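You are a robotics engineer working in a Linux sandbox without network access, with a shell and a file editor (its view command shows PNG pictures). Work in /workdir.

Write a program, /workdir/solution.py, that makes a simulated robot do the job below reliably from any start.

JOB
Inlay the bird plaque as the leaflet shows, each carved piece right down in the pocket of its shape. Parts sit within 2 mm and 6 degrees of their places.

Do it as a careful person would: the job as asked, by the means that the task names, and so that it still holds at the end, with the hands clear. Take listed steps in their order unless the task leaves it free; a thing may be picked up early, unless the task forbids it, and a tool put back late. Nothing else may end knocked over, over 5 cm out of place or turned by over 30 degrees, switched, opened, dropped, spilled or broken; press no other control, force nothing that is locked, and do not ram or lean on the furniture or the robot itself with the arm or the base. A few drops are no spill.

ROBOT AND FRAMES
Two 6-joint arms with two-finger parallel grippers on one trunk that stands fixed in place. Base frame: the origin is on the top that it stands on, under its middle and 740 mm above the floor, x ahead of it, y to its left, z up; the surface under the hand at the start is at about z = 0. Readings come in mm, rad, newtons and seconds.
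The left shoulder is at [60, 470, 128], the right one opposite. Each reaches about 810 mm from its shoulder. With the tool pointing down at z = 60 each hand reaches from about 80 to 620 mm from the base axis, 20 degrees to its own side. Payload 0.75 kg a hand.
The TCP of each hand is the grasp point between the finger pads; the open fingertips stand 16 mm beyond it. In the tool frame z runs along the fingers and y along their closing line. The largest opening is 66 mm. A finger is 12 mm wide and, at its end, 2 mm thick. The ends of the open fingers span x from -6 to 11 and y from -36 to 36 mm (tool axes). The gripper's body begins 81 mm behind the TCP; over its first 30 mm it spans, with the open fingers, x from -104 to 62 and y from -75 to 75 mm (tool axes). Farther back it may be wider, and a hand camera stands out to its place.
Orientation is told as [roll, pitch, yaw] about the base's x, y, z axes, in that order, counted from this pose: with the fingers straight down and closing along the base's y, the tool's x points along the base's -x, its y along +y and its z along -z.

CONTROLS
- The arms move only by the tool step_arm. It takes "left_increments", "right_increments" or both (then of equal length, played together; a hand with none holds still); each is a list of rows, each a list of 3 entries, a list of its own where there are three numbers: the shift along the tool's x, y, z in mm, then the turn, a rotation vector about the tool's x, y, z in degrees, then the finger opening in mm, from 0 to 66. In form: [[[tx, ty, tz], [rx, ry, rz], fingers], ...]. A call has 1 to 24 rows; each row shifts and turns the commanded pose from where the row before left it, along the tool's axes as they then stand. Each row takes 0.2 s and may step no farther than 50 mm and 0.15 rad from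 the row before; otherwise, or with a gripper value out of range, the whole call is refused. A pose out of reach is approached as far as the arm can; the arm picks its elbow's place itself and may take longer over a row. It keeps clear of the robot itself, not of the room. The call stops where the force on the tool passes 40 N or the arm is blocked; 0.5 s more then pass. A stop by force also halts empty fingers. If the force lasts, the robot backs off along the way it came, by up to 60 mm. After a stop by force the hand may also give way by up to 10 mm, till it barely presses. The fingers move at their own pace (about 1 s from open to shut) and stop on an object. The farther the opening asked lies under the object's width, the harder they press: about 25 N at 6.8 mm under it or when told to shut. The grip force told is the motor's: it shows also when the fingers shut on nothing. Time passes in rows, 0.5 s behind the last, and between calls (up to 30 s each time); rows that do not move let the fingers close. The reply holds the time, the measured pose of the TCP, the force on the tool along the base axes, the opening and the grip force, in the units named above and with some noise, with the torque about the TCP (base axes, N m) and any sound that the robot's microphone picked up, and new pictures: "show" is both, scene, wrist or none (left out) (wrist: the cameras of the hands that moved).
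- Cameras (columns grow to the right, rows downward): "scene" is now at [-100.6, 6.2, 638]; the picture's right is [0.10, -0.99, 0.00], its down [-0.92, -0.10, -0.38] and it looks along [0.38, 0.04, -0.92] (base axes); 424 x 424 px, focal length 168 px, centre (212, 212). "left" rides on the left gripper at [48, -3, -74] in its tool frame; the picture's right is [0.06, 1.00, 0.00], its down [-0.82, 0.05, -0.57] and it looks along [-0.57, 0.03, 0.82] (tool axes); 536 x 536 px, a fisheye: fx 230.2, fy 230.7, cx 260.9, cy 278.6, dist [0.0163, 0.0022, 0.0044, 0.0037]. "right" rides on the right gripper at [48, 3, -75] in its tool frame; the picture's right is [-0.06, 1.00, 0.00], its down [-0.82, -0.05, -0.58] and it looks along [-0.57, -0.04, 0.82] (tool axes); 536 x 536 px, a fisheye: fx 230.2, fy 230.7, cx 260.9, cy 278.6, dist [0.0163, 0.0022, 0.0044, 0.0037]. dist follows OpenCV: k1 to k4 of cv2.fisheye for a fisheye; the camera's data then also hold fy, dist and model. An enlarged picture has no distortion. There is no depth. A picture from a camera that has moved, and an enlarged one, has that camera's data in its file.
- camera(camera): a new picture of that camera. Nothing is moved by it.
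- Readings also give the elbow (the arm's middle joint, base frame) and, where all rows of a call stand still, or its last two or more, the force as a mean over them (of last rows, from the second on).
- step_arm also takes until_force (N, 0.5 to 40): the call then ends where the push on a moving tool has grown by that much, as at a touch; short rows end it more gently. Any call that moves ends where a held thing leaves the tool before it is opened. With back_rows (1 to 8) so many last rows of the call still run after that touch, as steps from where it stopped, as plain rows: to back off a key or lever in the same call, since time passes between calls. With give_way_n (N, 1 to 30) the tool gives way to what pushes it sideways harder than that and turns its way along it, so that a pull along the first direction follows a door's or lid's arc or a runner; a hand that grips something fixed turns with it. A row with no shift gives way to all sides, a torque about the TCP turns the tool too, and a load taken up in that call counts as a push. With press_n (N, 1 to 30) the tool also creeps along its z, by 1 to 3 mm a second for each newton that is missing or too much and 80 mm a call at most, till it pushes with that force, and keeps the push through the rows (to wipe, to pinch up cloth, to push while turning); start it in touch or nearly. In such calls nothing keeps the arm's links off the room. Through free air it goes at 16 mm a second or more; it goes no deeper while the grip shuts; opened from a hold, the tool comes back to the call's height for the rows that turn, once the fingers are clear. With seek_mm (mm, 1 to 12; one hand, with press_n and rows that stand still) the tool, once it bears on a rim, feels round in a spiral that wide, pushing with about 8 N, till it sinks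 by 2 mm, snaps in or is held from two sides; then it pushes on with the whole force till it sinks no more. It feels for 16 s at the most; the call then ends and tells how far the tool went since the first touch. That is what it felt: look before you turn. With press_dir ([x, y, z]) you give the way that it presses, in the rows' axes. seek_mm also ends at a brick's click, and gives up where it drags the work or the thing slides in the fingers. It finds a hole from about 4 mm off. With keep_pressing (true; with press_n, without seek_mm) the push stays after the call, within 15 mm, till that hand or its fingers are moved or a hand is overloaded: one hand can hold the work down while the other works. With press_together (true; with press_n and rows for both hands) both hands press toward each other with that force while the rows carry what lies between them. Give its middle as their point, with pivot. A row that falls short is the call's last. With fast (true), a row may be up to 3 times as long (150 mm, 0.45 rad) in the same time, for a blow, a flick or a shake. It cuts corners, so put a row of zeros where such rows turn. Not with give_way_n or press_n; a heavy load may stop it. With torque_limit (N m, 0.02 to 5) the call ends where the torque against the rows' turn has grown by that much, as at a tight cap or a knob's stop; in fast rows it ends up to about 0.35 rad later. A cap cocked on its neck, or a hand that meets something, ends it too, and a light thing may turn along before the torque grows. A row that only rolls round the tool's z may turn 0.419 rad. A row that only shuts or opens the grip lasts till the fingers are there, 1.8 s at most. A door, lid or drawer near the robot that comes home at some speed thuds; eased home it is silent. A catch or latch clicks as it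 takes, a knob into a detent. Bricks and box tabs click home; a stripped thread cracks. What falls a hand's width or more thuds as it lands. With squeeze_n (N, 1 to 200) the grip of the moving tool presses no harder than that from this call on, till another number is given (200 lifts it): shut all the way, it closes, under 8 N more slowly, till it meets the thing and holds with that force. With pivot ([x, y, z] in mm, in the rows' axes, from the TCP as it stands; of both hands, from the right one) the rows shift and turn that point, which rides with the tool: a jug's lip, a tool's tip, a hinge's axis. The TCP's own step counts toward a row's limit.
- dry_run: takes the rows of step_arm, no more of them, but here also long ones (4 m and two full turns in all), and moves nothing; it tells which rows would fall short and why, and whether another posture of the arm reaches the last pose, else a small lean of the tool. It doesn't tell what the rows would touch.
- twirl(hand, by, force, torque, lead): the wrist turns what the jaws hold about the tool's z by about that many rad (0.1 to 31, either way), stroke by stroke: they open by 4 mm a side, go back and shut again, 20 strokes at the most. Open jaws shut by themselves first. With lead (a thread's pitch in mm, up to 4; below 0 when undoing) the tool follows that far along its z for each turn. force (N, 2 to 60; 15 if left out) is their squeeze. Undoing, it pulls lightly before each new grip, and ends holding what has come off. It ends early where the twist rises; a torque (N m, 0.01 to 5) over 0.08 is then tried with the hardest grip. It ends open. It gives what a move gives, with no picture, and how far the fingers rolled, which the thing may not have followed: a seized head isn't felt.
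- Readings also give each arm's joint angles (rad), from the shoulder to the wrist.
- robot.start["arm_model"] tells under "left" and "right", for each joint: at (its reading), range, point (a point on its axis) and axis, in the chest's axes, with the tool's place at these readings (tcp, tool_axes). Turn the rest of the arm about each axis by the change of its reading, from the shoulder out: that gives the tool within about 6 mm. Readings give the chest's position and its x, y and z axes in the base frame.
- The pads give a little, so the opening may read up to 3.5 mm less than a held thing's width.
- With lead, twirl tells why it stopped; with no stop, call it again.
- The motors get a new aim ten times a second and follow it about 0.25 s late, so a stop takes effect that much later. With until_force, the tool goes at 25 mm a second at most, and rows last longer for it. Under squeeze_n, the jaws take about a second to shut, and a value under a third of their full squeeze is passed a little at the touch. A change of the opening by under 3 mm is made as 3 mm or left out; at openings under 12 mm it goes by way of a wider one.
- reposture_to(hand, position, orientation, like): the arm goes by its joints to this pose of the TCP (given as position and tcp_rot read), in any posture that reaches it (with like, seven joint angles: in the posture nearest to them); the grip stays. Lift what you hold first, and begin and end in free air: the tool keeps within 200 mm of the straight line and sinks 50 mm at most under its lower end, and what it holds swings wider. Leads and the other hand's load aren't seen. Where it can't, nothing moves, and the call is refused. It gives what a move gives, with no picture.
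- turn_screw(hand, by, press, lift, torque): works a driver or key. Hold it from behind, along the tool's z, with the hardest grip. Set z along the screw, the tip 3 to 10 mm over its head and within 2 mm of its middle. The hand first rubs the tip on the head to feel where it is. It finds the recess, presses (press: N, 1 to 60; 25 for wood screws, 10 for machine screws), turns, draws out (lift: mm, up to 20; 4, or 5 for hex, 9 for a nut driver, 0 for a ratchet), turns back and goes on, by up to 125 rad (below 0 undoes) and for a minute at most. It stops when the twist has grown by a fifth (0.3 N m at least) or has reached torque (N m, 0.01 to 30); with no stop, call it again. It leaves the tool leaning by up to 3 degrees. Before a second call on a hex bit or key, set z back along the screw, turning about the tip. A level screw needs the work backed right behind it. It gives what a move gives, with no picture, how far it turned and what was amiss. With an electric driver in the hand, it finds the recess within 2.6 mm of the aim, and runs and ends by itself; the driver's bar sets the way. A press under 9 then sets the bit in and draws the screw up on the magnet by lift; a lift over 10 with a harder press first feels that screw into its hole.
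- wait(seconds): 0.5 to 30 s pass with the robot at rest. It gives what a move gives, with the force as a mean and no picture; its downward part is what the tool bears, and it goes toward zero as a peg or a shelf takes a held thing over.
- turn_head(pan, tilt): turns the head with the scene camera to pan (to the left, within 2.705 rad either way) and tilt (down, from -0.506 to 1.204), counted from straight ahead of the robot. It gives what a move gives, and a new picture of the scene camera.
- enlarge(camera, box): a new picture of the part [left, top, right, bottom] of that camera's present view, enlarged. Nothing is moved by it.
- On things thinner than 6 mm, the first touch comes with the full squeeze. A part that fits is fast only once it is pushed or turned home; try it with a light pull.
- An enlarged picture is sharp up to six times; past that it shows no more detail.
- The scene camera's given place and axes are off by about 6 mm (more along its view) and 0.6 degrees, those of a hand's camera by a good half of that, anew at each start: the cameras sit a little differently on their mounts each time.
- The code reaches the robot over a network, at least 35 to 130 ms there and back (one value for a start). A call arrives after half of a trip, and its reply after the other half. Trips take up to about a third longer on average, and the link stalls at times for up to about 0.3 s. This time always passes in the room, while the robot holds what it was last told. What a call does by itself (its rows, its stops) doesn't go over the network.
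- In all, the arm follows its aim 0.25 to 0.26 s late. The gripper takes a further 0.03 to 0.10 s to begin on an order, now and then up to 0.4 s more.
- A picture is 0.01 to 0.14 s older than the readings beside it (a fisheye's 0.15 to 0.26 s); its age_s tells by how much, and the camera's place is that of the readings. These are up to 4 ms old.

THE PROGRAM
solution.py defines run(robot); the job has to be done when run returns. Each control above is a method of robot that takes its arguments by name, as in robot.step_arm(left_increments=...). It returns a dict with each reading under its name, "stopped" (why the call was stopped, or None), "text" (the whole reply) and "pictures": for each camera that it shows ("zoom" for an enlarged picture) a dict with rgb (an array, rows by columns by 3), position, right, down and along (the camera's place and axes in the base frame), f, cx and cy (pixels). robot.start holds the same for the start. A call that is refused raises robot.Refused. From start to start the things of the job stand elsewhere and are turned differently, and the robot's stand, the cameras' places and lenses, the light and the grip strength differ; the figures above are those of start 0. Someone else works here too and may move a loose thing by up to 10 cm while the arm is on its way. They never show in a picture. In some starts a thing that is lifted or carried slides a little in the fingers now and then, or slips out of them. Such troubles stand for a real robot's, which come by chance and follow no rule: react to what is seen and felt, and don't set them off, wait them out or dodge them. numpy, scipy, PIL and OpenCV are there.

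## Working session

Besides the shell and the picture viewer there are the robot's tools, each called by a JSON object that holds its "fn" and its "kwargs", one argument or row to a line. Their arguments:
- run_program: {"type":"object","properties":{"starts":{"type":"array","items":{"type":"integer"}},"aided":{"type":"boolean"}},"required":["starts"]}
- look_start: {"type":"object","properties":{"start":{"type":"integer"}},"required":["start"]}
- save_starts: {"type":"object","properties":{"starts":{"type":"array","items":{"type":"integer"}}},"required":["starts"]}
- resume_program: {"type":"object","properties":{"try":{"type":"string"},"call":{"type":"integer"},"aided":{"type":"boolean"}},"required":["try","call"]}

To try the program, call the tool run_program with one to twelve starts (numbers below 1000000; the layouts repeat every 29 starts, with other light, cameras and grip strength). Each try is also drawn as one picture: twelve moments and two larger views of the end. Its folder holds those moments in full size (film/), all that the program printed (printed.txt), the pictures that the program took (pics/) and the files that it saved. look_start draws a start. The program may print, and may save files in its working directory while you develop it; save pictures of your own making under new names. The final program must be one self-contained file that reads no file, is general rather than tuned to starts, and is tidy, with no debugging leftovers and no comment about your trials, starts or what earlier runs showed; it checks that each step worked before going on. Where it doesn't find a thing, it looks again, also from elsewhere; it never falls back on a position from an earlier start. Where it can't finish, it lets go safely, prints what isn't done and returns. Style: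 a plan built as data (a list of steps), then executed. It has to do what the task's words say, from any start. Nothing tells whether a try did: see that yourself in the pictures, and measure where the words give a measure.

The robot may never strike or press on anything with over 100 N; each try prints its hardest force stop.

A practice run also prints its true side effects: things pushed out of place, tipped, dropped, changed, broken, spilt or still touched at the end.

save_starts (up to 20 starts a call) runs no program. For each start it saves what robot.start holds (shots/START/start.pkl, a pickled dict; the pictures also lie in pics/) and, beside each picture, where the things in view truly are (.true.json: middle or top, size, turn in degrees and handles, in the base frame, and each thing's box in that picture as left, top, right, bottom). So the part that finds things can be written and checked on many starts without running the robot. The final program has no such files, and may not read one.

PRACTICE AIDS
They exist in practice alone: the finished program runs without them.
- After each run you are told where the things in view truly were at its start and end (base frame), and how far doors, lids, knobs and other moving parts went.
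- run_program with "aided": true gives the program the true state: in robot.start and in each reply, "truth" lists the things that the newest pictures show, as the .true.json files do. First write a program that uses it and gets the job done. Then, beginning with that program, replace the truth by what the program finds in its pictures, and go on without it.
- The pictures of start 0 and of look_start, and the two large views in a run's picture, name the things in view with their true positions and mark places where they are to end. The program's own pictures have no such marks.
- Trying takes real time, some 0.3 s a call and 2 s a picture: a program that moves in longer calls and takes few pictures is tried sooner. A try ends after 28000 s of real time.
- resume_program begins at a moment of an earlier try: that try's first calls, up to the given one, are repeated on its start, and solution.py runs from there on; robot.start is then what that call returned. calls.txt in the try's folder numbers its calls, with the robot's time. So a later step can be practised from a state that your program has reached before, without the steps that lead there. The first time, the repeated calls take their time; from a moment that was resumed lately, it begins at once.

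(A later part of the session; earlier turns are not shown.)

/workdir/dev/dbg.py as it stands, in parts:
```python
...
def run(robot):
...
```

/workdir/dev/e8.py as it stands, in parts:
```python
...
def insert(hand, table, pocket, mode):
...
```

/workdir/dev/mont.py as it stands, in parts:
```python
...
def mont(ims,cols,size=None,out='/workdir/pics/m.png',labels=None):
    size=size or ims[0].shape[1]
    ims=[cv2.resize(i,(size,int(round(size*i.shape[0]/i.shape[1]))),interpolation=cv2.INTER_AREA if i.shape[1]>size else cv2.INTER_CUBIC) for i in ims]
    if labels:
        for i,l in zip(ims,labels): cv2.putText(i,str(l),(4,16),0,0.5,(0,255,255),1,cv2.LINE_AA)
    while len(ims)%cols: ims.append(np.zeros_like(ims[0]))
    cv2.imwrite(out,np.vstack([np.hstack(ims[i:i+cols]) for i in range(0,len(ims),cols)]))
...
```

```bash
cd /workdir; cat src/e_table.py src/f_planning.py src/g_skills.py
```

```text
# ----------------------------------------------------------------------------- what lies on the table

SURVEY_TILES = ((280, 290), (310, 20), (290, -260))
UPRIGHT = (5, 5, 5, 0.01, 0.01, 0.2)


@dataclass(eq=False)
class Loose:
    """A piece that lies about, with its pose in the base frame."""
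    kind: str
    frame: np.ndarray
    merit: float = 1.0


def yaws_of(kind, step):
    return [0.0] if kind == "berry" else np.arange(0, 360, step) * DEG


def slid(frame, eye, model, z):
    """The pose moved along the line of sight until the model's foot is at this height."""
    top = sight_at(carry(frame, [(0, 0, model.height)]), eye, z + model.height)[0]
    return flat_pose(*top[:2], z, yaw_of(frame))


def footprint(frame, model):
    return carry(frame, at_height(model.outline, 0))[:, :2]


class Table:
    """The plaque, the trays and the loose pieces as the scene camera last showed them."""

    def __init__(self, robot):
        self.robot = robot
        self.lens = View(robot.start["pictures"]["scene"])
        self.plaque = Plaque()
        self.frame = None
        self.trays = []
        self.loose = []

    def survey(self, kinds):
        """Looks the table over for the plaque, the trays and the pieces of these kinds."""
        views = []
        for tile in SURVEY_TILES:
            box = self.lens.box(carry(inv(self.lens.pose), (*tile, 20)), 245)
            views.append(View(self.robot.enlarge(camera="scene", box=box)["pictures"]["zoom"]))
        self.frame = self.find_plaque(views[1])
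        self.trays = [self.find_tray(views[index], SURVEY_TILES[index]) for index in (0, 2)]
        self.loose = []
        found = [piece for view, tile in zip(views, SURVEY_TILES) for piece in self.find_pieces(view, tile, kinds)]
        for piece in sorted(found, key=lambda piece: -piece.merit):
            middle = piece.frame[None, :2, 3]
            if all(depth_inside(outline, middle)[0] < -3 for outline in self.footprints()):
                self.loose.append(piece)
        print("survey", None if self.frame is None else (self.frame[:2, 3].round(), round(yaw_of(self.frame) / DEG)), [t[:2, 3].round() for t in self.trays], [(p.kind, p.frame[:3, 3].round(), round(p.merit, 2)) for p in self.loose]) #dbg

    def find_plaque(self, view):
        centre = np.array([*SURVEY_TILES[1], PLAQUE_HEIGHT])
        matches = Overhead(view, centre, 300, 3).match(self.plaque, centre, 180, np.arange(0, 360, 3) * DEG)
        fit = max((fit_edges(view, self.plaque, inv(view.pose) @ frame, (6, 3, 1.5), UPRIGHT)
                   for frame in distinct(matches, 4)), key=lambda fit: fit.support)
        print("plaque support", round(fit.support, 2)) #dbg
        return slid(view.pose @ fit.pose, view.pose[:3, 3], self.plaque, 0) if fit.support > 0.55 else None

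    @staticmethod
    def find_tray(view, tile):
        centre = np.array([*tile, Tray.height])
        return Overhead(view, centre, 300, 3).match(Tray(), centre, 150, np.arange(-30, 31, 2) * DEG)[0][1]

    def find_pieces(self, view, tile, kinds):
        overhead = Overhead(view, (*tile, 23), 240, 1.25)
        for kind in kinds:
            model = PIECES[kind]
            for spot in overhead.spots(TINTS[kind], min(model.radius, 25), 12):
                matches = overhead.match(model, spot, 0.4 * model.radius + 3, yaws_of(kind, 10))
                if matches[0][0] > 0.4:
                    fit = max((fit_edges(view, model, inv(view.pose) @ frame, (3, 1.5), UPRIGHT)
                               for frame in distinct(matches, 2)), key=lambda fit: fit.support)
                    if fit.support > 0.7:
                        frame = self.grounded(view.pose @ fit.pose, view.pose[:3, 3], model)
                        yield Loose(kind, frame, fit.support * matches[0][0])

    def grounded(self, frame, eye, model):
        """A piece's pose, slid along the line of sight onto whatever it stands on."""
        grounds = [(tray, Tray, TRAY_FLOOR) for tray in self.trays]
        if self.frame is not None:
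            grounds.insert(0, (self.frame, Plaque, PLAQUE_HEIGHT))
        for ground, shape, z in grounds:
            resting = slid(frame, eye, model, z)
            if depth_inside(footprint(ground, shape), resting[None, :2, 3])[0] > 0:
                return resting
        return slid(frame, eye, model, 0)

    def footprints(self, but=None):
        """The outlines of all pieces, loose or inlaid."""
        inlaid = [] if self.frame is None else [footprint(self.frame @ frame, PIECES[kind_of(name)])
                                                for name, frame in self.plaque.filled.items()]
        return inlaid + [footprint(piece.frame, PIECES[piece.kind]) for piece in self.loose if piece is not but]

    def room(self, points, but=None):
        """How far each point (base frame) is from whatever reaches up to its height."""
        room = np.full(len(points), 200.0)
        solids = [(self.frame, self.plaque)]
        solids += [(self.frame @ frame, PIECES[kind_of(name)]) for name, frame in self.plaque.filled.items()]
        solids += [(piece.frame, PIECES[piece.kind]) for piece in self.loose if piece is not but]
        for frame, model in solids:
            low = points[:, 2] < frame[2, 3] + model.height - 0.3
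            if low.any():
                room[low] = np.minimum(room[low], -depth_inside(footprint(frame, model), points[low]))
        for tray in self.trays:
            to_rim = np.abs(depth_inside(footprint(tray, Tray), points) - 2.5) - 3
            room = np.where(points[:, 2] < Tray.height + 1, np.minimum(room, to_rim), room)
        return room

# ----------------------------------------------------------------------------- choosing hands and grips

TIP_HEIGHT = 7.0
TRAVEL_HEIGHT = 88.0
PICK_GAP, RELEASE_GAP = 16.0, 9.0
HAND_CORNERS = np.array(list(itertools.product((-104, 62), (-75, 75), (-81, -111))) + [(68, 0, -62)], float)


@dataclass(eq=False)
class Grip:
    """A way to hold a piece: the tool's pose in the piece's frame, and the width between the pads."""
    tool: np.ndarray
    width: float
    cost: float


def pinches(outline):
    """Where two pads meet an outline squarely, as (firmness, heading, middle, width)."""
    rim = along_sides(outline, 0.25, 0)[0]
    found = []
    for heading in np.arange(0, 180, 2) * DEG:
        axes = pose(turn=(0, 0, heading))[:2, :2]
        along, across = (rim @ axes).T
        for offset in range(-10, 11, 2):
            under = np.abs(along - offset) < 5.5
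            if not under.any():
                continue
            high, low = across[under].max(), across[under].min()
            first, second = along[under & (across > high - 0.35)], along[under & (across < low + 0.35)]
            overlap = min(first.max(), second.max()) - max(first.min(), second.min())
            if overlap > 1.5 and high - low < WIDEST - 14:
                found.append((overlap - 0.3 * abs(offset), heading, axes @ (offset, (high + low) / 2), high - low))
    kept = []
    for pinch in sorted(found, key=lambda pinch: -pinch[0]):
        if all(abs(np.sin(pinch[1] - other[1])) > 0.3 for other in kept):
            kept.append(pinch)
    return kept


@functools.cache
def grips_of(kind):
    """Each pinch, both ways round, with the hand upright or leaning about its closing line."""
    grips = []
    pad = pose((0, 0, 4) - Fingers.TIP)
    for firmness, heading, middle, width in pinches(PIECES[kind].outline)[:1 if kind == "berry" else 3]:
        for turn, lean in itertools.product((0, np.pi), np.arange(-30, 31, 10) * DEG):
            z = TIP_HEIGHT + 5 * abs(np.sin(lean)) + 4 * np.cos(lean)
            tool = flat_pose(*middle, z, heading + turn) @ TOOL_DOWN @ pose(turn=(0, lean, 0)) @ pad
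            grips.append(Grip(tool, width, (lean / (20 * DEG)) ** 2 - 0.15 * firmness))
    return grips


def turns_of(kind):
    """The turns that leave a piece as it was."""
    return [flat_pose(0, 0, 0, step * 15 * DEG) for step in range(24 if kind == "berry" else 1)]


def strain(side, tool, spare=1.0):
    """How awkward it is for an arm to come down to this pose; infinite where it must not.

    spare is the share of the usual margin that is kept for later corrections.
    """
    corners = carry(tool, HAND_CORNERS)
    leaflet = (500 + 0.35 * corners[:, 2] - corners[:, 0]).min()
    post = np.hypot(np.maximum(corners[:, 0], 0), corners[:, 1]).min()
    if (leaflet < 8 * spare or post < 40 + 15 * spare or np.abs(corners[:, 1]).max() > 535 - 15 * spare
            or corners[:, 2].min() < carry(tool, Fingers.TIP)[2] + 28 + 7 * spare):
        return np.inf
    cost = np.exp(-leaflet / 15)
    for stop in (tool, raised(tool, max(25, TRAVEL_HEIGHT - tool[2, 3]))):
        span = norm(stop[:3, 3] - WRIST * stop[:3, 2] - shoulder_of(side))
        _, upper, _, roll, pitch, twist = joints_of(side, stop)
        if (span > 598 - 12 * spare or upper < 0.05 * spare - 0.1 or abs(roll) > 1.2
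                or not 0.3 < pitch < 2.17 - 0.1 * spare or abs(twist) > 3.0 - 0.2 * spare):
            return np.inf
        cost += np.exp((span - 586) / 20) + 0.04 * twist ** 2
    return cost


def crowding(table, tool, width, gap, but=None):
    """A cost for fingers that would come near other things."""
    spots = [(x, side * (width / 2 + out), 15) for x in (-3.5, 3.4, 10.3) for side in (1, -1)
             for out in (2, gap / 2 + 1, gap / 2 + 6)]
    return 0.25 * max(0.0, 5 - table.room(carry(tool, spots), but).min()) ** 2


def best_stop(table, side, kind, frame, grip, gap, but=None, spare=1.0):
    """The least cost of holding a piece at this pose with this grip, and the piece's pose for it."""
    options = [(np.inf, frame)]
    for turn in turns_of(kind):
        tool = frame @ turn @ grip.tool
        cost = strain(side, tool, spare)
        if cost < np.inf:
            options.append((cost + crowding(table, tool, grip.width, gap, but), frame @ turn))
    return min(options, key=lambda option: option[0])


def choose_grip(table, piece, goal):
    """The hand and grip that take a loose piece and, if any can, bring it to the goal as well.

    Gives the cost, the side, the grip and the piece's pose to take it at.
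    """
    options = [(np.inf, None, None, None)]
    for side, grip in itertools.product(SIDES, grips_of(piece.kind)):
        cost, frame = best_stop(table, side, piece.kind, piece.frame, grip, PICK_GAP, piece)
        if cost < np.inf:
            onward = best_stop(table, side, piece.kind, goal, grip, RELEASE_GAP, piece)[0]
            options.append((grip.cost + cost + min(onward, 8), side, grip, frame))
    return min(options, key=lambda option: option[0])


def choose_relay(table, side, kind, grip, goal):
    """A free place on the table where this hand can stand the piece for a better grip."""
    spots = np.array(list(itertools.product(range(80, 221, 20), range(-160, 161, 20), [1.0])))
    room = table.room(spots) - PIECES[kind].radius
    stretch = np.max([norm(spots[:, :2] - shoulder_of(other)[:2], axis=1) for other in SIDES], 0)
    spots = spots[np.argsort(np.exp(-room / 12) * 12 + np.exp((stretch - 560) / 20) + np.exp((110 - spots[:, 0]) / 20))]
    onward = [(other, next_grip, next_grip.cost + best_stop(table, other, kind, goal, next_grip, RELEASE_GAP)[0])
              for other, next_grip in itertools.product(SIDES, grips_of(kind))]
    onward = sorted((option for option in onward if option[2] < np.inf), key=lambda option: option[2])[:8]
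    options = [(np.inf, None)]
    for count, spot in enumerate(spots):
        for yaw in yaws_of(kind, 15):
            cost, frame = best_stop(table, side, kind, flat_pose(*spot[:2], 0, yaw), grip, RELEASE_GAP)
            if cost < np.inf and onward:
                options.append((cost + min(later + best_stop(table, other, kind, frame, next_grip, PICK_GAP)[0]
                                           for other, next_grip, later in onward), frame))
        best = min(options, key=lambda option: option[0])
        if best[0] < 3 + count:
            break
    return best[1]

# ----------------------------------------------------------------------------- what a hand does
# A hand's readings are off by an amount that changes only slowly with its posture. So a thing is
# taken to be where the hand's camera sees it from the pose that is read, and the hand is steered
# by its readings to that place.

SCALES = (0.88, 0.94, 1.0, 1.06, 1.12)


class Trouble(Exception):
    """A step did not work out."""


@dataclass
class Held:
    """A piece between the fingers, with its pose in the tool's frame."""
    kind: str
    frame: np.ndarray
    width: float

    @property
    def grip(self):
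        return Grip(inv(self.frame), self.width, 0.0)


def require(condition, problem):
    if not condition:
        raise Trouble(problem)


def keep_turn(kind, frame, like):
    """A round piece's pose turned about its axis to agree with another one."""
    return frame @ pose(turn=(0, 0, yaw_of(inv(frame) @ like))) if kind == "berry" else frame


def search_piece(hand, kind, guess):
    """Finds a piece that stands within some centimetres of the guess, at any yaw."""
    model = PIECES[kind]
    top = carry(guess, (0, 0, model.height))
    view = hand.look(top, model.radius + 32)
    overhead = Overhead(view, top, model.radius + 45, 0.8, hand.covers)
    matches = overhead.match(model, top, 30, yaws_of(kind, 7.5), SCALES)
    fit = max((fit_edges(view, model, inv(view.pose) @ frame, (3, 1.5, 0.8, 0.5), (5, 0.06), hand.covers)
               for frame in distinct(matches, 2)), key=lambda fit: fit.support)
    note("search " + kind, view, model, fit, hand.covers) #dbg
    require(fit.support > 0.65, f"the {kind} is not where it was")
    return keep_turn(kind, view.pose @ fit.pose, guess)


def refit_piece(hand, view, kind, guess, hidden, tilt=0.06):
    """The best fit of a piece that is within some millimetres and degrees of the guess."""
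    model = PIECES[kind]
    trust = (3, 3, 3, tilt, tilt, 0.15)
    best = fit_edges(view, model, inv(view.pose) @ guess, (2.5, 1.2, 0.7, 0.5), trust, hidden)
    for shift, turn in [((0, 0, 0), 0.2), ((0, 0, 0), -0.2), ((4, 0, 0), 0), ((-4, 0, 0), 0), ((0, 4, 0), 0),
                        ((0, -4, 0), 0), ((0, 0, 4), 0), ((0, 0, -4), 0)]:
        if best.support > 0.8:
            break
        start = inv(view.pose) @ guess @ pose(shift, (0, 0, turn))
        fit = fit_edges(view, model, start, (5, 2.5, 1.2, 0.7, 0.5), trust, hidden)
        best = fit if fit.support > best.support + 0.03 else best
    note("refit " + kind, view, model, best, hidden) #dbg
    return keep_turn(kind, view.pose @ best.pose, guess), best.support


def close_view(hand, kind, frame):
    model = PIECES[kind]
    return hand.look(carry(frame, model.middle), model.radius + 9)


def check_held(hand):
    """Measures anew how the piece sits between the fingers."""
    held = hand.held
    require(hand.width > held.width - 5, f"the {held.kind} is not between the fingers")
    view = close_view(hand, held.kind, hand.tool @ held.frame)
    frame, support = refit_piece(hand, view, held.kind, hand.tool @ held.frame, hand.covers, 0.15)
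    require(support > 0.5, f"the {held.kind} does not show between the fingers")
    print("  held", held.kind, round(support, 2), "moved", show(inv(held.frame) @ inv(hand.tool) @ frame), "width", hand.width, round(held.width, 1)) #dbg
    held.frame = inv(hand.tool) @ frame


def sight_plaque(hand, plaque, guess, rough):
    """Where the plaque appears to this hand. A rough guess may be off by centimetres."""
    view = hand.look()

    def hidden(points):
        covered = hand.covers(points)
        if hand.held:
            into = inv(hand.held.frame) @ hand.camera
            covered |= PIECES[hand.held.kind].hides(carry(into, points), into[:3, 3], 1.5)
        return covered

    if rough:
        top = carry(guess, plaque.middle)
        yaws = yaw_of(guess) + np.arange(-12, 13, 3) * DEG
        guess = Overhead(view, top, 200, 2, hidden).match(plaque, top, 40, yaws, SCALES)[0][1]
    reaches = (10, 6, 3, 1.5, 1) if rough else (3, 1.5, 1)
    fit = fit_edges(view, plaque, inv(view.pose) @ guess, reaches, (10, 0.08), hidden)
    note("plaque", view, plaque, fit, hidden) #dbg
    require(fit.support > 0.5 and fit.count > 50, "the plaque is not where it was")
    hand.last = view #dbg
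    return view.pose @ fit.pose


def pick(hand, table, piece, grip, frame):
    """Takes a loose piece with this grip; frame is the piece's pose that the grip refers to."""
    kind = piece.kind
    require(hand.travel(raised(frame @ grip.tool, 42), TRAVEL_HEIGHT, WIDEST), "the hand was stopped on its way")
    seen = search_piece(hand, kind, frame)
    turn = wrap(yaw_of(seen) - yaw_of(frame))
    print("  seen", kind, show(inv(frame) @ seen)) #dbg
    if abs(turn) > 15 * DEG:
        piece.frame = frame @ pose(turn=(0, 0, turn))
        return False
    opening = grip.width + PICK_GAP
    require(hand.settle(seen @ raised(grip.tool, 15), 2.0, opening=opening), "the hand was stopped over the " + kind)
    require(hand.settle(seen @ grip.tool, 1.5), "the hand was stopped at the " + kind)
    seen, support = refit_piece(hand, close_view(hand, kind, seen), kind, seen, hand.covers)
    require(support > 0.6, f"the {kind} is not where it was")
    print("  at grip", show(inv(seen @ grip.tool) @ hand.tool)) #dbg
    if apart(hand.tool, seen @ grip.tool) > 1.5:
        require(hand.settle(seen @ grip.tool, 1.2), "the hand was stopped at the " + kind)
    hand.play([hand.aim] * 2, 0)
    table.loose.remove(piece)
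    between_pads = inv(hand.tool) @ seen
    between_pads[1, 3] = inv(grip.tool)[1, 3]
    hand.held = Held(kind, between_pads, grip.width)
    require(hand.play(glide(hand.aim, raised(hand.aim, 22), 8) + [raised(hand.aim, 22)]), "the lift was stopped")
    check_held(hand)
    return True


def let_go(hand, height=TRAVEL_HEIGHT):
    """Opens the fingers a little and draws the hand up and clear."""
    hand.play([hand.aim] * 2, hand.width + RELEASE_GAP)
    hand.held = None
    hand.nudge(raised(hand.tool, 13))
    up = raised(hand.aim, max(10, height - hand.aim[2, 3]))
    hand.play(glide(hand.aim, up, 20) + [up], WIDEST)


def set_down(hand, table, frame):
    """Stands the held piece on the table at this pose."""
    kind = hand.held.kind
    goal = frame @ inv(hand.held.frame)
    require(hand.travel(raised(goal, 20), TRAVEL_HEIGHT), "the hand was stopped on its way")
    for step in range(12):
        hand.nudge(raised(goal, 16 - 2.5 * step))
    let_go(hand)
    table.loose.append(Loose(kind, frame))
```

```bash
cd /workdir; cat dev/e8.py dev/dbg.py dev/lib.py dev/mont.py dev/v2.py dev/p1.py; ls runs/013_start2 runs/013_start2/pics | head -80
```

```text
def park(hand):
    hand.travel(flat_pose(340, 330 * SIDES[hand.side], 270, -.4 * SIDES[hand.side]) @ TOOL_DOWN, 120, WIDEST)
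def measure(hand, table, seen, pocket, tag):
    seen = sight_plaque(hand, table.plaque, seen, False)
    f, s = refit_piece(hand, hand.last, hand.held.kind, hand.tool @ hand.held.frame, hand.covers, .1)
    target = seen @ place_of(table, pocket)
    off = inv(target) @ hand.tool @ hand.held.frame
    print("  OFF", tag, show(off), "fisheye piece", show(inv(target) @ f))
    return seen, off
def place_of(table, pocket):
    if pocket == 'wing': return table.plaque.filled['body'] @ inv(seat('body')) @ seat('wing')
    return seat(pocket)
def insert(hand, table, pocket, mode):
    kind = hand.held.kind
    def goal_at(plaque, h):
        s = plaque @ place_of(table, pocket)
        return raised(np.eye(4), 0) @ keep_turn(kind, s, like) @ pose((0, 0, h)) @ inv(hand.held.frame)
    like = best_stop(table, hand.side, kind, table.frame @ seat(pocket), hand.held.grip, RELEASE_GAP, spare=.4)[1]
    g = goal_at(table.frame, 0)
    require(hand.travel(raised(g, max(25, TRAVEL_HEIGHT - g[2, 3])), TRAVEL_HEIGHT), 'stopped')
    check_held(hand)
    seen = sight_plaque(hand, table.plaque, table.frame, True)
    hand.settle(goal_at(seen, 22), 1.5, 2)
    hand.settle(goal_at(seen, 11), 1.0, 2)
    seen, off = measure(hand, table, seen, pocket, 'low')
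    hand.settle(goal_at(seen, 8), .6, 6)
    seen, off = measure(hand, table, seen, pocket, 'rim')
    if mode == 'seek':
        hand.play([hand.aim] * 2, press_n=6, seek_mm=4, press_dir=(inv(hand.aim)[:3, :3] @ [0, 0, -1]).tolist()); hand.aim = hand.tool
        print(hand.reply['text'][:400].replace('\n', ' / '))
        hand.play([hand.aim])
        seen, off = measure(hand, table, seen, pocket, 'seek')
    else:
        for i in range(14):
            hand.nudge(goal_at(seen, max(off[2, 3] - 1.5, -.5)))
            seen, off = measure(hand, table, seen, pocket, 'step%d' % i)
            if off[2, 3] < .6: break
    check_held(hand)
    held = hand.held.frame
    let_go(hand, 0)
    seen = sight_plaque(hand, table.plaque, seen, False)
    t = keep_turn(kind, seen @ place_of(table, pocket), like)
    f, s = refit_piece(hand, close_view(hand, kind, t), kind, t, hand.covers)
    print("RESULT", pocket, mode, show(inv(t) @ f), round(s, 2), 't', hand.reply['clock'])
    table.plaque.filled[pocket] = inv(seen) @ f
def run(robot):
    hands = {s: Hand(robot, s) for s in SIDES}; table = Table(robot)
    for h in hands.values(): park(h); h.calibrate()
    table.survey(list(PIECES))
    for n, pocket in enumerate(POCKETS):
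        kind = kind_of(pocket); print('=====', pocket)
        try:
            for attempt in range(4):
                goal = table.frame @ seat(pocket)
                c = [p for p in table.loose if p.kind == kind]; top = max(p.merit for p in c)
                piece = min((p for p in c if p.merit > .8 * top), key=lambda p: choose_grip(table, p, goal)[0])
                cost, side, grip, frame = choose_grip(table, piece, goal); hand = hands[side]
                print(' grip', side, round(cost, 1), round((np.pi - tilt_of(grip.tool)) / DEG))
                for h in hands.values():
                    if h is not hand and h.tool[2, 3] < 200: park(h)
                if not pick(hand, table, piece, grip, frame): continue
                if best_stop(table, side, kind, goal, hand.held.grip, RELEASE_GAP, spare=.4)[0] < 12:
                    insert(hand, table, pocket, ('step', 'seek')[(n + int(robot.start['left_position'][0] * 10)) % 2]); break
                set_down(hand, table, choose_relay(table, side, kind, hand.held.grip, goal))
        except Trouble as t:
            print('TROUBLE', pocket, t); return
import os, pickle, time
NOTES = []
def show(T):
    return "[%.2f %.2f %.2f | %.1f %.1f %.1f]" % (*T[:3, 3], *turn_of(T) / DEG)
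def note(what, view, model, fit, hidden=None):
    P = model.edges(inv(fit.pose)[:3, 3]).moved(fit.pose).points
    if hidden: P = P[~hidden(P)]
    NOTES.append(dict(what=what, tag=view.tag, px=view.project(P).astype(np.float32), support=fit.support, count=fit.count, pose=fit.pose, cam=view.pose, spread=fit.spread,
                      filled=dict(getattr(model, "filled", {}))))
    print("  fit", what, view.tag, "%.2f" % fit.support, fit.count)
class Recorder:
    def __init__(self, robot):
        self._r = robot; self.start = robot.start; self.Refused = robot.Refused; self.calls = []
        for k, p in self.start["pictures"].items(): p["tag"] = "000_" + k
    def __getattr__(self, name):
        def call(**kw):
            o = getattr(self._r, name)(**kw)
            for k, p in o.get("pictures", {}).items(): p["tag"] = "%03d_%s" % (len(self.calls) + 1, k)
            self.calls.append((name, kw, {k: ({n: {a: b for a, b in p.items() if a != "rgb"} for n, p in v.items()} if k == "pictures" else v) for k, v in o.items()}))
            return o
        return call
_view_init = View.__init__
def _init(self, picture):
    _view_init(self, picture); self.tag = picture.get("tag")
View.__init__ = _init
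_run = run
def run(robot):
    import builtins, traceback
    log = open("log.txt", "w"); real = builtins.print; rec = Recorder(robot)
    def say(*a, **k):
        real("#%d" % len(rec.calls), *a, file=log, flush=True)
        if str(a[0]).startswith(("STOP", "TROUBLE", "RESULT", "Not done", "Done")): real("#%d" % len(rec.calls), *a)
    globals()["print"] = say
    try:
        _run(rec)
    except Exception:
        traceback.print_exc(file=log); raise
    finally:
        pickle.dump((rec.calls, NOTES), open("log.pkl", "wb")); log.close()
import glob,pickle,sys,time
for f in sorted(glob.glob('/workdir/src/[a-y]_*.py')): exec(compile(open(f).read(),f,'exec'))
sys.path.insert(0,'/workdir/dev')
from mont import mont
np.set_printoptions(precision=2,suppress=True,linewidth=220)
def draw(view,model,T,im=None,col=(255,255,0),hidden=None,gain=1.3,up=1):
    if im is None: im=cv2.resize(np.clip(view.rgb[...,::-1]*gain,0,255).astype(np.uint8),None,fx=up,fy=up,interpolation=cv2.INTER_CUBIC)
    P=model.edges(inv(T)[:3,3]).moved(T).points
    if hidden: P=P[~hidden(P)]
    for u,v in (view.project(P)+.5)*up-.5:
        if abs(u)<5000 and abs(v)<5000: cv2.circle(im,(int(u*16),int(v*16)),10,col,-1,cv2.LINE_AA,4)
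    return im
import cv2,numpy as np,sys
def mont(ims,cols,size=None,out='/workdir/pics/m.png',labels=None):
    size=size or ims[0].shape[1]
    ims=[cv2.resize(i,(size,int(round(size*i.shape[0]/i.shape[1]))),interpolation=cv2.INTER_AREA if i.shape[1]>size else cv2.INTER_CUBIC) for i in ims]
    if labels:
        for i,l in zip(ims,labels): cv2.putText(i,str(l),(4,16),0,0.5,(0,255,255),1,cv2.LINE_AA)
    while len(ims)%cols: ims.append(np.zeros_like(ims[0]))
    cv2.imwrite(out,np.vstack([np.hstack(ims[i:i+cols]) for i in range(0,len(ims),cols)]))
if __name__=='__main__':
    mont([cv2.imread(f) for f in sys.argv[3:]],int(sys.argv[1]),int(sys.argv[2]),labels=[f.split('/')[-1][:-4] for f in sys.argv[3:]])
from lib import *
import json
NAMES={'bird body':'body','bird wing':'wing','bird tail':'tail'}
def truths(s):
    T={}
    for f in glob.glob(f'/workdir/shots/{s}/pics/*.true.json'):
        for t in json.load(open(f))['things']: T[(NAMES.get(t['name'],t['name']),tuple(t['centre']))]=t
    return [(k[0],np.array(t['centre']),t['yaw']) for k,t in T.items()]
if __name__=='__main__':
  ims=[]
  for s in map(int,sys.argv[1:]):
    L=pickle.load(open(f'/workdir/runs/011_start{s}/log.pkl','rb')); TR=truths(s)
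    V=[View(o['pictures']['zoom']) for t,o in L if t=='scene']
    t0=time.time(); O=[Overhead(v,v.pose,(*c,23),230,1.25) for v,c in zip(V,((280,300),(310,20),(300,-260)))]
    print('start',s)
    for kind,m in PIECES.items():
        R=[]
        for v,o in zip(V,O):
            for sp in o.spots(TINTS[kind],min(m.radius,25),5):
                ms=o.match(m,sp,.4*m.radius+3,np.arange(0,360,10)*DEG if kind!='berry' else [0])
                fits=[fit_edges([v],m,inv(v.pose)@f,(3,1.5),(5,5,5,.01,.01,.2)) for f in distinct(ms,2)]
                f=max(fits,key=lambda f:f.support); P=v.pose@f.pose
                d,ty=min([(norm(c[:2]-P[:2,3]),y) for n,c,y in TR if n==kind])
                R.append((round(f.support,2),round(float(ms[0][0]),2),int(d),int(wrap(yaw_of(P)-ty*DEG)/DEG)))
        R.sort(reverse=True); print('  ',kind,'OK',[r for r in R if r[2]<22],'BAD',[r[:2] for r in R if r[2]>=22][:3])
    print(round(time.time()-t0,1))
from v2 import *
for k in PIECES: print(k,[(round(p[0],1),round(p[1]/DEG),p[2].round(1),round(p[3],1)) for p in pinches(PIECES[k].outline)[:3]])
YAW={'long leaf':90,'short leaf':90,'branch':8}
for s in map(int,sys.argv[1:]):
    TR=truths(s); T=Table.__new__(Table); T.plaque=Plaque(); T.trays=[flat_pose(*c[:2],0,(y+90)*DEG) for n,c,y in TR if 'tray' in n]
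    T.frame=[flat_pose(*c[:2],0,y*DEG) for n,c,y in TR if 'plaque' in n][0]
    T.loose=[Loose(n,flat_pose(*c[:2],6.3 if c[2]>12 else 0,(y+YAW.get(n,0))*DEG)) for n,c,y in TR if n in PIECES]
    out=[]; t0=time.time()
    for pk in POCKETS:
        k=kind_of(pk); goal=T.frame@seat(pk); c=[p for p in T.loose if p.kind==k]
        if not c: out.append('missing'); continue
        p=min(c,key=lambda p:choose_grip(T,p,goal)[0]); txt=''
        for i in range(3):
            cost,side,grip,fr=choose_grip(T,p,goal)
            if side is None: txt+='NONE'; break
            T.loose.remove(p); txt+='%s%d:%.0f'%(side[0],round((np.pi-tilt_of(grip.tool))/DEG),cost)
            if best_stop(T,side,k,goal,grip,RELEASE_GAP)[0]<8: break
            f=choose_relay(T,side,k,grip,goal)
            if f is None: txt+='NORELAY'; break
            p=Loose(k,f); T.loose.append(p); txt+='>' 
        T.plaque.filled[pk]=seat(pk); out.append(txt)
    print(s,' '.join(out),'%.0fs'%(time.time()-t0))
runs/013_start2:
calls.txt
film
film.png
log.pkl
log.txt
pics
printed.txt
solution.py

runs/013_start2/pics:
000_left.json
000_left.png
000_right.json
000_right.png
000_scene.json
000_scene.png
002_zoom.json
002_zoom.png
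004_zoom.json
004_zoom.png
005_zoom.json
005_zoom.png
007_zoom.json
007_zoom.png
008_zoom.json
008_zoom.png
011_zoom.json
011_zoom.png
018_zoom.json
018_zoom.png
023_zoom.json
023_zoom.png
025_zoom.json
025_zoom.png
026_left.json
026_left.png
031_left.json
031_left.png
039_left.json
039_left.png
043_left.json
043_left.png
044_zoom.json
044_zoom.png
048_left.json
048_left.png
049_zoom.json
049_zoom.png
052_zoom.json
052_zoom.png
056_zoom.json
056_zoom.png
062_zoom.json
062_zoom.png
065_zoom.json
065_zoom.png
066_left.json
066_left.png
072_left.json
072_left.png
079_left.json
079_left.png
081_left.json
081_left.png
083_left.json
083_left.png
085_left.json
085_left.png
087_left.json
087_left.png
090_left.json
090_left.png
092_left.json
092_left.png
093_zoom.json
093_zoom.png
098_left.json
098_left.png
099_zoom.json
```

```bash
cd /workdir; cut -c1-230 runs/013_start2/log.txt
```

```text
#2 calibrate left 0.96 [-2.7  2.5  1. ]
#4 calibrate right 0.98 [ 4.5  1.2 -3.1]
#7 plaque support 0.87
#7 survey (array([353.,  14.]), -73) [array([355., 299.]), array([ 359., -263.])] [('berry', array([262., 210.,   6.]), np.float32(0.72)), ('branch', array([282., 345.,   6.]), np.float32(0.72)), ('short leaf', array([ 301., -338.
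#7 ===== body
#7  grip left 0.6 0
#9   fit search body 009_zoom 0.96 195
#9   seen body [-6.48 -5.08 0.30 | -2.8 -1.3 4.2]
#10    nudge [-1.1 -0.4  2. ] [-0.2  0.1 -0.3] need [ 46  69  21 -19 -30 -31] left [ 0  6 -1  4 -6 -6] lead [  3   7   2  18   4 -12] [-0.8, -0.9, 0.3]
#11    nudge [-1.6  0.2 -1.6] [ 0.1  0.5 -0. ] need [ 0  6 -1  4 -6 -6] left [ 1 -4 -1  0 -4  0] lead [  4   7  -1  17   0 -11] [0.6, 0.9, 1.1]
#12    nudge [-1.   0.5 -1.1] [0.1 0.4 0.1] need [ 1 -4 -1  0 -4  0] left [ 0 -3  0  0 -4  1] lead [  4 -11  -6  17  -3 -10] [-0.5, 0.3, -1.3]
#13    nudge [0.1 0.9 1.6] [0.2 0.1 0.2] need [ -2  24  21  -1 -52   1] left [-1  2  3 -3 -8  4] lead [ 2  8  6 11 -3  1] [-0.1, -0.5, 0.0]
#14    nudge [ 0.4 -0.2 -0.6] [-0.1  0.1 -0.1] need [-1  2  3 -3 -8  4] left [-1 -3  2  2 -1 -4] lead [ 1  5  8 14 -3 -3] [-0.1, -0.1, 0.7]
#15   fit refit body 015_zoom 0.94 216
#15   at grip [3.08 0.01 1.12 | -0.2 0.4 0.4]
#16    nudge [ 0.7 -0.1  0.4] [-0.2 -0.1  0.1] need [ 5  0 -5  1 -3 -3] left [-2  0  1  3  0 -3] lead [  7   5  -6  17  -1 -11] [-2.5, 0.2, 0.8]
#19   fit refit body 019_zoom 0.98 222
#19   held body 0.98 moved [-0.21 0.75 0.61 | 0.3 -0.4 0.1] width 42.8 43.6
#21   fit refit body 021_zoom 0.95 216
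#21   held body 0.95 moved [-0.14 -0.18 0.18 | -0.4 0.7 -0.1] width 42.8 43.6
#22   fit plaque 022_left 0.90 340
#23    nudge [2.9 1.1 3.8] [ 0.1 -0.6 -0.1] need [ 23  10  70 -31 -46 -40] left [ -2   4   6 -10  -5  -2] lead [ 2  4 10 -2 -4 -7] [1.1, -0.8, 1.4]
#24    nudge [ 0.6  2.1 -2.1] [0.6 0.  0.3] need [ -2   4   6 -10  -5  -2] left [-1 -3 -2 -6 -3  5] lead [-1  1 11 -6 -9 -6] [-0.5, 2.0, 0.9]
#25    nudge [ 0.6  0.1 -0.4] [0.1 0.3 0.4] need [ -2   4  22  -6 -35   5] left [-2 -5  8  3 -7  5] lead [ -3  -1  19  -3 -10   4] [-0.4, 0.8, 1.5]
#26   fit plaque 026_left 0.91 337
#26   fit refit body 026_left 0.92 209
#26   OFF low [-1.16 -1.29 10.06 | -0.3 0.2 0.3] fisheye piece [-1.06 -1.31 10.15 | -0.5 0.2 0.1]
#27    nudge [-2.   0.8 -1.9] [-0.1  0.2  0.2] need [  0   3   3   4 -11   5] left [  0   6 -17   5  11   3] lead [-2  6  8  1 -1  6] [0.1, -0.3, 3.9]
#28    nudge [-1.8  0.6 -1.9] [0.1 0.4 0.2] need [  0   6 -17   5  11   3] left [ 0  0 -7  5  2  3] lead [-2  5  3  5 -1  9] [-2.1, 1.8, 0.9]
#29    nudge [-0.2  1.  -2.1] [ 0.4  0.1 -0.3] need [ 0  0 -7  5  2  3] left [ 0 -4  0 -3 -3 -4] lead [-2  1  5  2 -4  4] [-3.0, 3.8, 0.0]
#30    nudge [ 0.4  0.2 -1.2] [ 0.2 -0.1 -0.3] need [ 0 -4  0 -3 -3 -4] left [ 0 -3  2 -4 -1 -4] lead [ -2 -17   6  -2  -6  -4] [-0.4, -0.9, -0.9]
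#31    nudge [-0.3  0.8 -3.3] [ 0.3 -0.   0. ] need [ 0 -3  2 -4 -1 -4] left [ 1 -2 -7 -3  6  1] lead [ -1 -19  12  -5   1  -2] [2.8, -3.2, 0.0]
#32    nudge [-1.1  0.9 -1.6] [0.5 0.4 0.1] need [ 1 -2 -7 -3  6  1] left [ 0 -5  2  1 -8  3] lead [  0 -23   7  -4  -9   7] [0.4, 1.5, -0.4]
#33   fit plaque 033_left 0.89 322
#33   fit refit body 033_left 0.91 217
#33   OFF rim [-0.82 -0.56 6.16 | -0.1 0.6 0.1] fisheye piece [-0.81 -0.41 6.40 | 0.6 1.0 -0.1]
#34 clock: 54.8 / left_position: [360.8, 45.2, 41.4] / left_tcp_rot: [0.01, 0.033, 0.852] / left_contact_force: [1.0, 1.9, 5.2] / left_mean force: [0.87, 0.35, 6.1] / left_torque: [-0.03, -0.02, 0.14] / left_gripper_width: 42.6 / 
#36   fit plaque 036_left 0.73 255
#36   fit refit body 036_left 0.90 215
#36   OFF seek [-0.29 0.25 0.07 | 0.7 -2.1 -0.2] fisheye piece [-0.13 -0.43 1.10 | 0.8 -1.3 -0.2]
#37   fit refit body 037_zoom 0.94 224
#37   held body 0.94 moved [0.14 -0.63 0.96 | 0.3 0.7 0.2] width 42.6 43.6
#39    nudge [-2.4  1.2 -9.2] [0.9 0.8 0. ] need [  0 -14 -20   0  34  -1] left [  2 -17  -2   2  -2   2] lead [  1 -38   7   5 -17  -7] [-0.4, 0.2, -0.9]
#41   fit plaque 041_left 0.74 355
#42   fit refit body 042_zoom 0.95 223
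#42 RESULT body seek [-0.24 -0.37 0.53 | 0.3 -0.0 -0.1] 0.95 t 59.2
#42 ===== wing
#42  grip left -0.0 10
#44   fit search wing 044_zoom 0.96 177
#44   seen wing [-10.47 1.11 -1.29 | -2.8 1.1 4.3]
#45    nudge [-0.9 -4.   7.5] [-0.2 -1.  -0.9] need [ 39  25  48 -33 -62 -22] left [12 17  2 -6 -3 -1] lead [ 14  -9  11  -1 -14  -7] [0.5, 0.2, 1.7]
#46    nudge [-1.4 -0.5  0.1] [ 0.1 -0.1  0.1] need [12 17  2 -6 -3 -1] left [ 4  3 -5 -3  2  6] lead [ 16  -9  11  -3 -16  -2] [0.3, 0.2, 0.9]
#47    nudge [-0.7  1.   0.2] [0.2 0.  0.4] need [  3  29  16  -8 -43  13] left [ 0  3 -4 -4  0 10] lead [ 16 -10  10  -6 -13   8] [-0.1, -0.8, 1.3]
#48   fit refit wing 048_zoom 0.95 158
#48   at grip [3.91 -3.12 -0.02 | -0.6 0.2 -0.2]
#49    nudge [-1.3  0.9 -1.3] [0.2 0.3 0.3] need [  8  13 -22 -14  11  21] left [ 0 -1 -4 -1  0  6] lead [ 13  -9  -5  -5 -12  10] [-1.8, 2.1, 0.0]
#50    nudge [0.6 0.1 1. ] [-0.1  0.2 -0.2] need [ 0 -1 -4 -1  0  6] left [-3 -1  6  4 -8 -8] lead [ 10 -13   2  -1 -20   1] [-3.0, -0.3, 0.4]
#53   fit refit wing 053_zoom 0.88 130
#53   held wing 0.88 moved [1.97 0.39 0.96 | 0.2 -2.4 -0.3] width 49.4 50.6
#55   fit refit wing 055_zoom 0.83 128
#55   held wing 0.83 moved [-0.03 -0.15 -0.23 | -0.2 2.1 0.4] width 49.4 50.6
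#56   fit plaque 056_left 0.88 298
#57    nudge [ 2.6 -4.5 -3.9] [ 0.6 -0.2 -0.3] need [ 35 -66 126 -43 -85 -25] left [  4 -28  36  -9 -15   2] lead [ 12 -45  22  -2 -25  -8] [2.6, -4.5, -1.0]
#58    nudge [ 1.3 -0.2 -0.2] [-0.   0.1  0.3] need [  4 -28  36  -9 -15   2] left [-3 -4  6  2 -3  2] lead [ 10 -45  22   2 -25  -1] [2.1, -3.9, -0.2]
#59    nudge [1.4 0.7 4.2] [-0.3 -0.1  0.3] need [ -3   5  28   1 -34   4] left [-3  7  3  1 -5  2] lead [  4 -20  21   3 -24   0] [1.0, 0.5, 0.9]
#60    nudge [-0.   1.3  0.3] [-0.2 -0.1  0.3] need [-3  7  3  1 -5  2] left [ -2   7 -11   1   8   2] lead [  3 -14  11   4 -16   2] [0.2, -0.7, 0.5]
#61   fit plaque 061_left 0.91 305
#61   fit refit wing 061_left 0.71 130
#61   OFF low [-2.81 -1.00 11.36 | 0.1 -0.2 0.1] fisheye piece [-4.47 -0.50 12.41 | 0.5 2.0 1.0]
#62    nudge [-1.4  0.9 -2. ] [ 0.4  0.2 -0.3] need [  1  17 -17  -2   4   2] left [ 1 -2 -3 -1 -3 -3] lead [  7 -16   2  -1 -19  -2] [-2.1, 2.9, 1.0]
#63    nudge [-1.4 -1.2 -0.1] [-0.1  0.3 -0.1] need [ 1 -2 -3 -1 -3 -3] left [ 2 -2  4  5 -4 -1] lead [ 10 -34   6   5 -23  -9] [-1.4, 0.8, -0.9]
#64    nudge [-0.1  0.2 -2.2] [ 0.1 -0.1 -0.1] need [ 2 -2  4  5 -4 -1] left [ 1 -2 -5 -1  6 -2] lead [ 11 -35  13   2 -17 -11] [1.4, -2.4, 0.3]
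#65    nudge [-0.4 -0.3 -0.5] [-0.1  0.2  0.1] need [ 1 -2 -5 -1  6 -2] left [ 0  0 -1  4  1  0] lead [ 10 -35   2   5 -17 -11] [0.3, -1.7, -1.7]
#66    nudge [-0.2  0.4 -0.2] [0.1 0.2 0.1] need [ 0  0 -1  4  1  0] left [ 0 -1  1  1 -4  1] lead [ 10 -36   3   5 -21 -10] [-1.2, 0.4, -2.3]
#67   fit plaque 067_left 0.89 302
#67   fit refit wing 067_left 0.76 124
#67   OFF rim [-1.75 0.35 7.37 | -0.1 0.2 0.1] fisheye piece [-2.73 0.43 7.94 | -1.3 1.3 -0.5]
#68    nudge [ 1.  -1.   1.3] [-0.2 -0.   0.3] need [-2  4 -2  1 -6 -1] left [-1 -1  7  1 -2  4] lead [  2 -16   3   5 -19  -7] [-2.2, 2.5, -0.2]
#69   fit plaque 069_left 0.89 304
#69   fit refit wing 069_left 0.79 130
#69   OFF step0 [0.30 0.98 6.98 | 0.0 -0.2 0.3] fisheye piece [0.04 1.04 7.07 | -0.2 0.4 -0.0]
#70    nudge [ 0.7 -1.  -0.4] [0.1 0.1 0.2] need [-2  2  2  0  0  4] left [ 0 -6  9 -1 -5  4] lead [  1 -17  15   5 -21   0] [1.0, 0.2, 0.8]
#71   fit plaque 071_left 0.88 296
#71   fit refit wing 071_left 0.77 130
#71   OFF step1 [0.13 0.16 4.64 | 0.0 0.1 0.2] fisheye piece [-1.66 0.27 6.09 | 0.9 2.3 1.1]
#72    nudge [ 0.8 -1.8  1.3] [-0.1 -0.2  0.2] need [ 0  0  5 -2 -6  5] left [ 1 -3  9 -2 -2  5] lead [  3 -17  16  -2 -18   5] [0.2, 0.2, 1.2]
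#73   fit plaque 073_left 0.89 299
#73   fit refit wing 073_left 0.81 139
#73   OFF step2 [1.21 0.34 4.08 | 0.1 -0.2 0.2] fisheye piece [-0.90 0.35 5.84 | 1.3 2.3 1.6]
#74    nudge [-0.1 -1.4  0.8] [ 0.   0.  -0.3] need [ 1  0  5 -2 -1  5] left [ 2 -4  9  0 -6 -3] lead [  3 -17  18  -1 -21   0] [1.0, 0.8, 1.9]
#75   fit plaque 075_left 0.88 294
#75   fit refit wing 075_left 0.77 121
#75   OFF step3 [0.16 -0.47 3.01 | 0.0 0.0 -0.4] fisheye piece [1.71 -0.21 1.70 | 0.3 -2.9 -1.4]
#76    nudge [-0.2 -1.   0. ] [ 0.1  0.1 -0.3] need [ 1  1  4  1 -5 -6] left [ 1 -4  7  1 -5 -4] lead [  4 -17  20   0 -22 -11] [0.8, -0.3, 1.4]
#77   fit plaque 077_left 0.89 294
#77   fit refit wing 077_left 0.77 126
#77   OFF step4 [0.06 -0.53 1.27 | -0.1 0.1 -0.4] fisheye piece [3.15 0.98 -1.98 | -0.2 -4.2 -1.7]
#78    nudge [ 0.3 -0.7  0.1] [-0.2 -0.  -0.2] need [ 0  0  6  2 -8 -7] left [-1  0  0  3  4 -5] lead [  3 -15  15   5 -16 -17] [2.2, -1.1, 6.8]
#79   fit plaque 079_left 0.88 289
#79   fit refit wing 079_left 0.70 115
#79   OFF step5 [-0.05 -0.11 -0.52 | 0.1 -0.2 -0.2] fisheye piece [3.92 1.21 -3.77 | 3.7 -5.7 1.0]
#80   fit refit wing 080_zoom 0.68 113
#80   held wing 0.68 moved [3.90 1.08 -3.34 | 1.8 -4.9 0.6] width 49.4 50.6
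#82    nudge [-1.1 -0.6 -5.7] [0.6 0.5 0.2] need [  0 -14 -21   1  35  -3] left [  2 -14   6   1  -5   5] lead [  5 -30   3   5 -21 -11] [-0.3, 2.1, -1.2]
#84   fit plaque 084_left 0.86 341
#85   fit refit wing 085_zoom 0.76 127
#85 RESULT wing step [-0.29 -0.30 -0.09 | -1.1 -0.2 -0.9] 0.76 t 98.0
#85 ===== tail
#85  grip left 0.6 0
#87   fit search tail 087_zoom 0.92 81
#87   seen tail [-6.40 -11.12 1.97 | -1.2 -1.2 3.6]
#88    nudge [ 0.4 -2.2  3.6] [-0.1 -0.   0.1] need [ 45   4  82 -24 -91 -24] left [  4   2  11   0 -12   5] lead [ 12 -13  13   4 -18  -6] [1.8, -0.3, 1.4]
#89    nudge [0.3 0.6 0.6] [-0.1 -0.   0.5] need [  4   2  11   0 -12   5] left [-2  2 -1  1 -1  6] lead [ 12 -12  12   4 -18   0] [0.0, -0.9, 0.2]
#90    nudge [0.8 1.  4. ] [-0.2 -0.3  0.2] need [ -3  31  19   0 -49   6] left [-4 12  0 -1 -5  1] lead [  5  -4  11   4 -17   0] [0.1, 0.8, 1.6]
#91    nudge [-0.5  0.2 -0.2] [0.2 0.2 0.1] need [-4 12  0 -1 -5  1] left [ 1 -1  1  0 -4  2] lead [  6  -7  12   3 -22   2] [0.4, 0.1, 0.6]
#92   fit refit tail 092_zoom 0.80 105
#92   at grip [4.74 0.34 -0.19 | 0.7 -1.2 0.7]
#93    nudge [-1.   0.7 -0.9] [-0.1  0.  -0.3] need [  5  26 -37   2  36  -9] left [ 0  1 -6  2  5 -7] lead [ 11  -6  -4   5 -16 -14] [-2.6, 1.8, -0.2]
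#94    nudge [ 0.4  0.1 -1.1] [0.  0.  0.5] need [ 0  1 -6  2  5 -7] left [-1 -3  0  0  2  7] lead [ 10  -7  -3   5 -14  -6] [-1.3, 1.9, 0.5]
#95    nudge [-0.1  0.6  0.6] [0.2 0.  0.3] need [-1 -3  0  0  2  7] left [ 0  1  0 -2 -3  6] lead [  7 -22  -3   2 -18   2] [0.1, -0.3, -0.9]
#98   fit refit tail 098_zoom 0.81 101
#98   held tail 0.81 moved [0.28 0.14 0.71 | 1.7 0.7 -1.3] width 17.0 17.8
#100   fit refit tail 100_zoom 0.90 113
#100   held tail 0.9 moved [0.06 -0.09 0.13 | -1.3 -1.0 -0.3] width 17.0 17.8
#101   fit plaque 101_left 0.24 100
#101 TROUBLE tail the plaque is not where it was
```

```bash
cd /workdir; cat > dev/show.py <<'EOF'
"""show.py RUN cols size tagnum[:what] ... : pictures with the recorded fits drawn"""
import sys,pickle,glob,cv2,numpy as np
sys.path.insert(0,'/workdir/dev')
from mont import mont
def picture(run,n,notes,up=2,plain=False):
    fs=glob.glob(f'/workdir/runs/{run}/pics/{n:03d}_*.png')
    im=cv2.imread(fs[0]); g=min(2.2,150/max(30,np.percentile(im,70)))
    im=cv2.resize(np.clip(im*g,0,255).astype(np.uint8),None,fx=up,fy=up,interpolation=cv2.INTER_CUBIC); lab=f'{run[4:]} {n}'
    for k,N in enumerate([N for N in notes if N['tag'] and N['tag'].startswith('%03d'%n)]):
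        lab+=' %s %.2f'%(N['what'],N['support'])
        if not plain:
          for u,v in (N['px']+.5)*up-.5:
            if abs(u)<5000 and abs(v)<5000: cv2.circle(im,(int(u*16),int(v*16)),18,[(255,255,0),(255,0,255),(0,255,0)][k%3],-1,cv2.LINE_AA,4)
    return im,lab
if __name__=='__main__':
    cols,size=int(sys.argv[1]),int(sys.argv[2]); ims=[];labs=[]
    for a in sys.argv[3:]:
        if 'start' in a: run=a; notes=pickle.load(open(f'/workdir/runs/{run}/log.pkl','rb'))[1]; continue
        im,l=picture(run,int(a.rstrip('p')),notes,plain=a.endswith('p')); ims.append(im); labs.append(l)
    mont(ims,cols,size,labels=labs)
EOF
grep -v nudge runs/013_start5/log.txt | cut -c1-150 | tail -22; echo; grep -v nudge runs/013_start19/log.txt | cut -c1-150 | tail -22
```

```text
#85   OFF rim [-1.01 -1.06 7.97 | -0.2 0.3 0.0] fisheye piece [-3.05 -0.84 9.44 | 0.0 3.1 0.9]
#86 clock: 97.5 / left_position: [361.8, 0.8, 64.6] / left_tcp_rot: [0.08, -0.188, -1.382] / left_contact_force: [1.6, 2.9, 4.8] / left_mean force: [0
#88   fit plaque 088_left 0.88 304
#88   fit refit wing 088_left 0.68 100
#88   OFF seek [-0.95 -3.54 5.65 | 1.4 -1.0 -0.2] fisheye piece [-0.82 -5.02 6.13 | -2.6 2.8 -1.4]
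#89   fit refit wing 089_zoom 0.74 133
#89   held wing 0.74 moved [0.42 -0.29 0.91 | -4.0 -5.4 -1.7] width 49.2 50.6
#93   fit plaque 093_left 0.85 341
#94   fit refit wing 094_zoom 0.39 68
#94 RESULT wing seek [-0.32 0.05 4.79 | 3.5 0.3 2.1] 0.39 t 102.3
#94 ===== tail
#94  grip left 0.7 0
#96   fit search tail 096_zoom 0.96 125
#96   seen tail [0.73 3.38 1.51 | 1.2 2.1 -1.4]
#101   fit refit tail 101_zoom 0.77 101
#101   at grip [-0.80 1.66 -0.12 | -1.1 1.5 -0.2]
#105   fit refit tail 105_zoom 0.77 95
#105   held tail 0.77 moved [0.09 0.43 -0.30 | 0.4 0.3 -1.2] width 17.2 17.8
#107   fit refit tail 107_zoom 0.88 108
#107   held tail 0.88 moved [0.06 -0.12 0.11 | -1.6 -0.9 -0.3] width 17.2 17.8
#108   fit plaque 108_left 0.12 50
#108 TROUBLE tail the plaque is not where it was

#87   held tail 0.8 moved [-0.39 -0.10 -0.25 | 0.2 1.6 -1.3] width 16.5 17.8
#88   fit plaque 088_left 0.92 337
#93   fit plaque 093_left 0.92 293
#93   fit refit tail 093_left 0.81 56
#93   OFF low [1.16 0.89 13.84 | -0.4 -0.4 0.1] fisheye piece [1.64 0.98 13.47 | 0.6 -0.8 1.2]
#100   fit plaque 100_left 0.92 271
#100   fit refit tail 100_left 0.80 53
#100   OFF rim [-0.41 1.47 6.78 | 0.4 -0.1 -0.1] fisheye piece [0.15 1.47 6.70 | 0.2 -0.1 2.4]
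#101 STOP left stopped in row 2 (left hand): it sank and bears again, or is held from two sides; the commanded pose is now the measured one [ 4. -3. 1
#101 clock: 121.1 / left_position: [365.9, 36.4, 41.2] / left_tcp_rot: [0.075, -0.001, -0.955] / left_contact_force: [-0.2, 0.5, -0.2] / left_mean for
#103   fit plaque 103_left 0.90 247
#103   fit refit tail 103_left 0.68 41
#103   OFF seek [-1.59 0.96 1.55 | -1.6 -1.1 0.1] fisheye piece [-0.41 0.81 2.31 | -2.6 -1.1 4.7]
#104   fit refit tail 104_zoom 0.73 55
#104   held tail 0.73 moved [0.57 -0.44 -0.41 | 1.9 -0.3 -1.7] width 16.5 17.8
#108   fit plaque 108_left 0.82 310
#109   fit refit tail 109_zoom 0.79 75
#109 RESULT tail seek [-0.97 1.03 1.85 | -0.0 0.7 -1.1] 0.79 t 125.6
#109 ===== branch
#109  grip left -1.2 0
#111   fit search branch 111_zoom 0.38 51
#111 TROUBLE branch the branch is not where it was
```

```bash
cd /workdir; python3 dev/show.py 3 560 013_start2 101 85 013_start5 108 013_start19 111 109 104
```

```text
Traceback (most recent call last):
  File "/workdir/dev/show.py", line 19, in <module>
    im,l=picture(run,int(a.rstrip('p')),notes,plain=a.endswith('p')); ims.append(im); labs.append(l)
         ~~~~~~~^^^^^^^^^^^^^^^^^^^^^^^^^^^^^^^^^^^^^^^^^^^^^^^^^^^^
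  File "/workdir/dev/show.py", line 7, in picture
    im=cv2.imread(fs[0]); g=min(2.2,150/max(30,np.percentile(im,70)))
                  ~~^^^
IndexError: list index out of range
```

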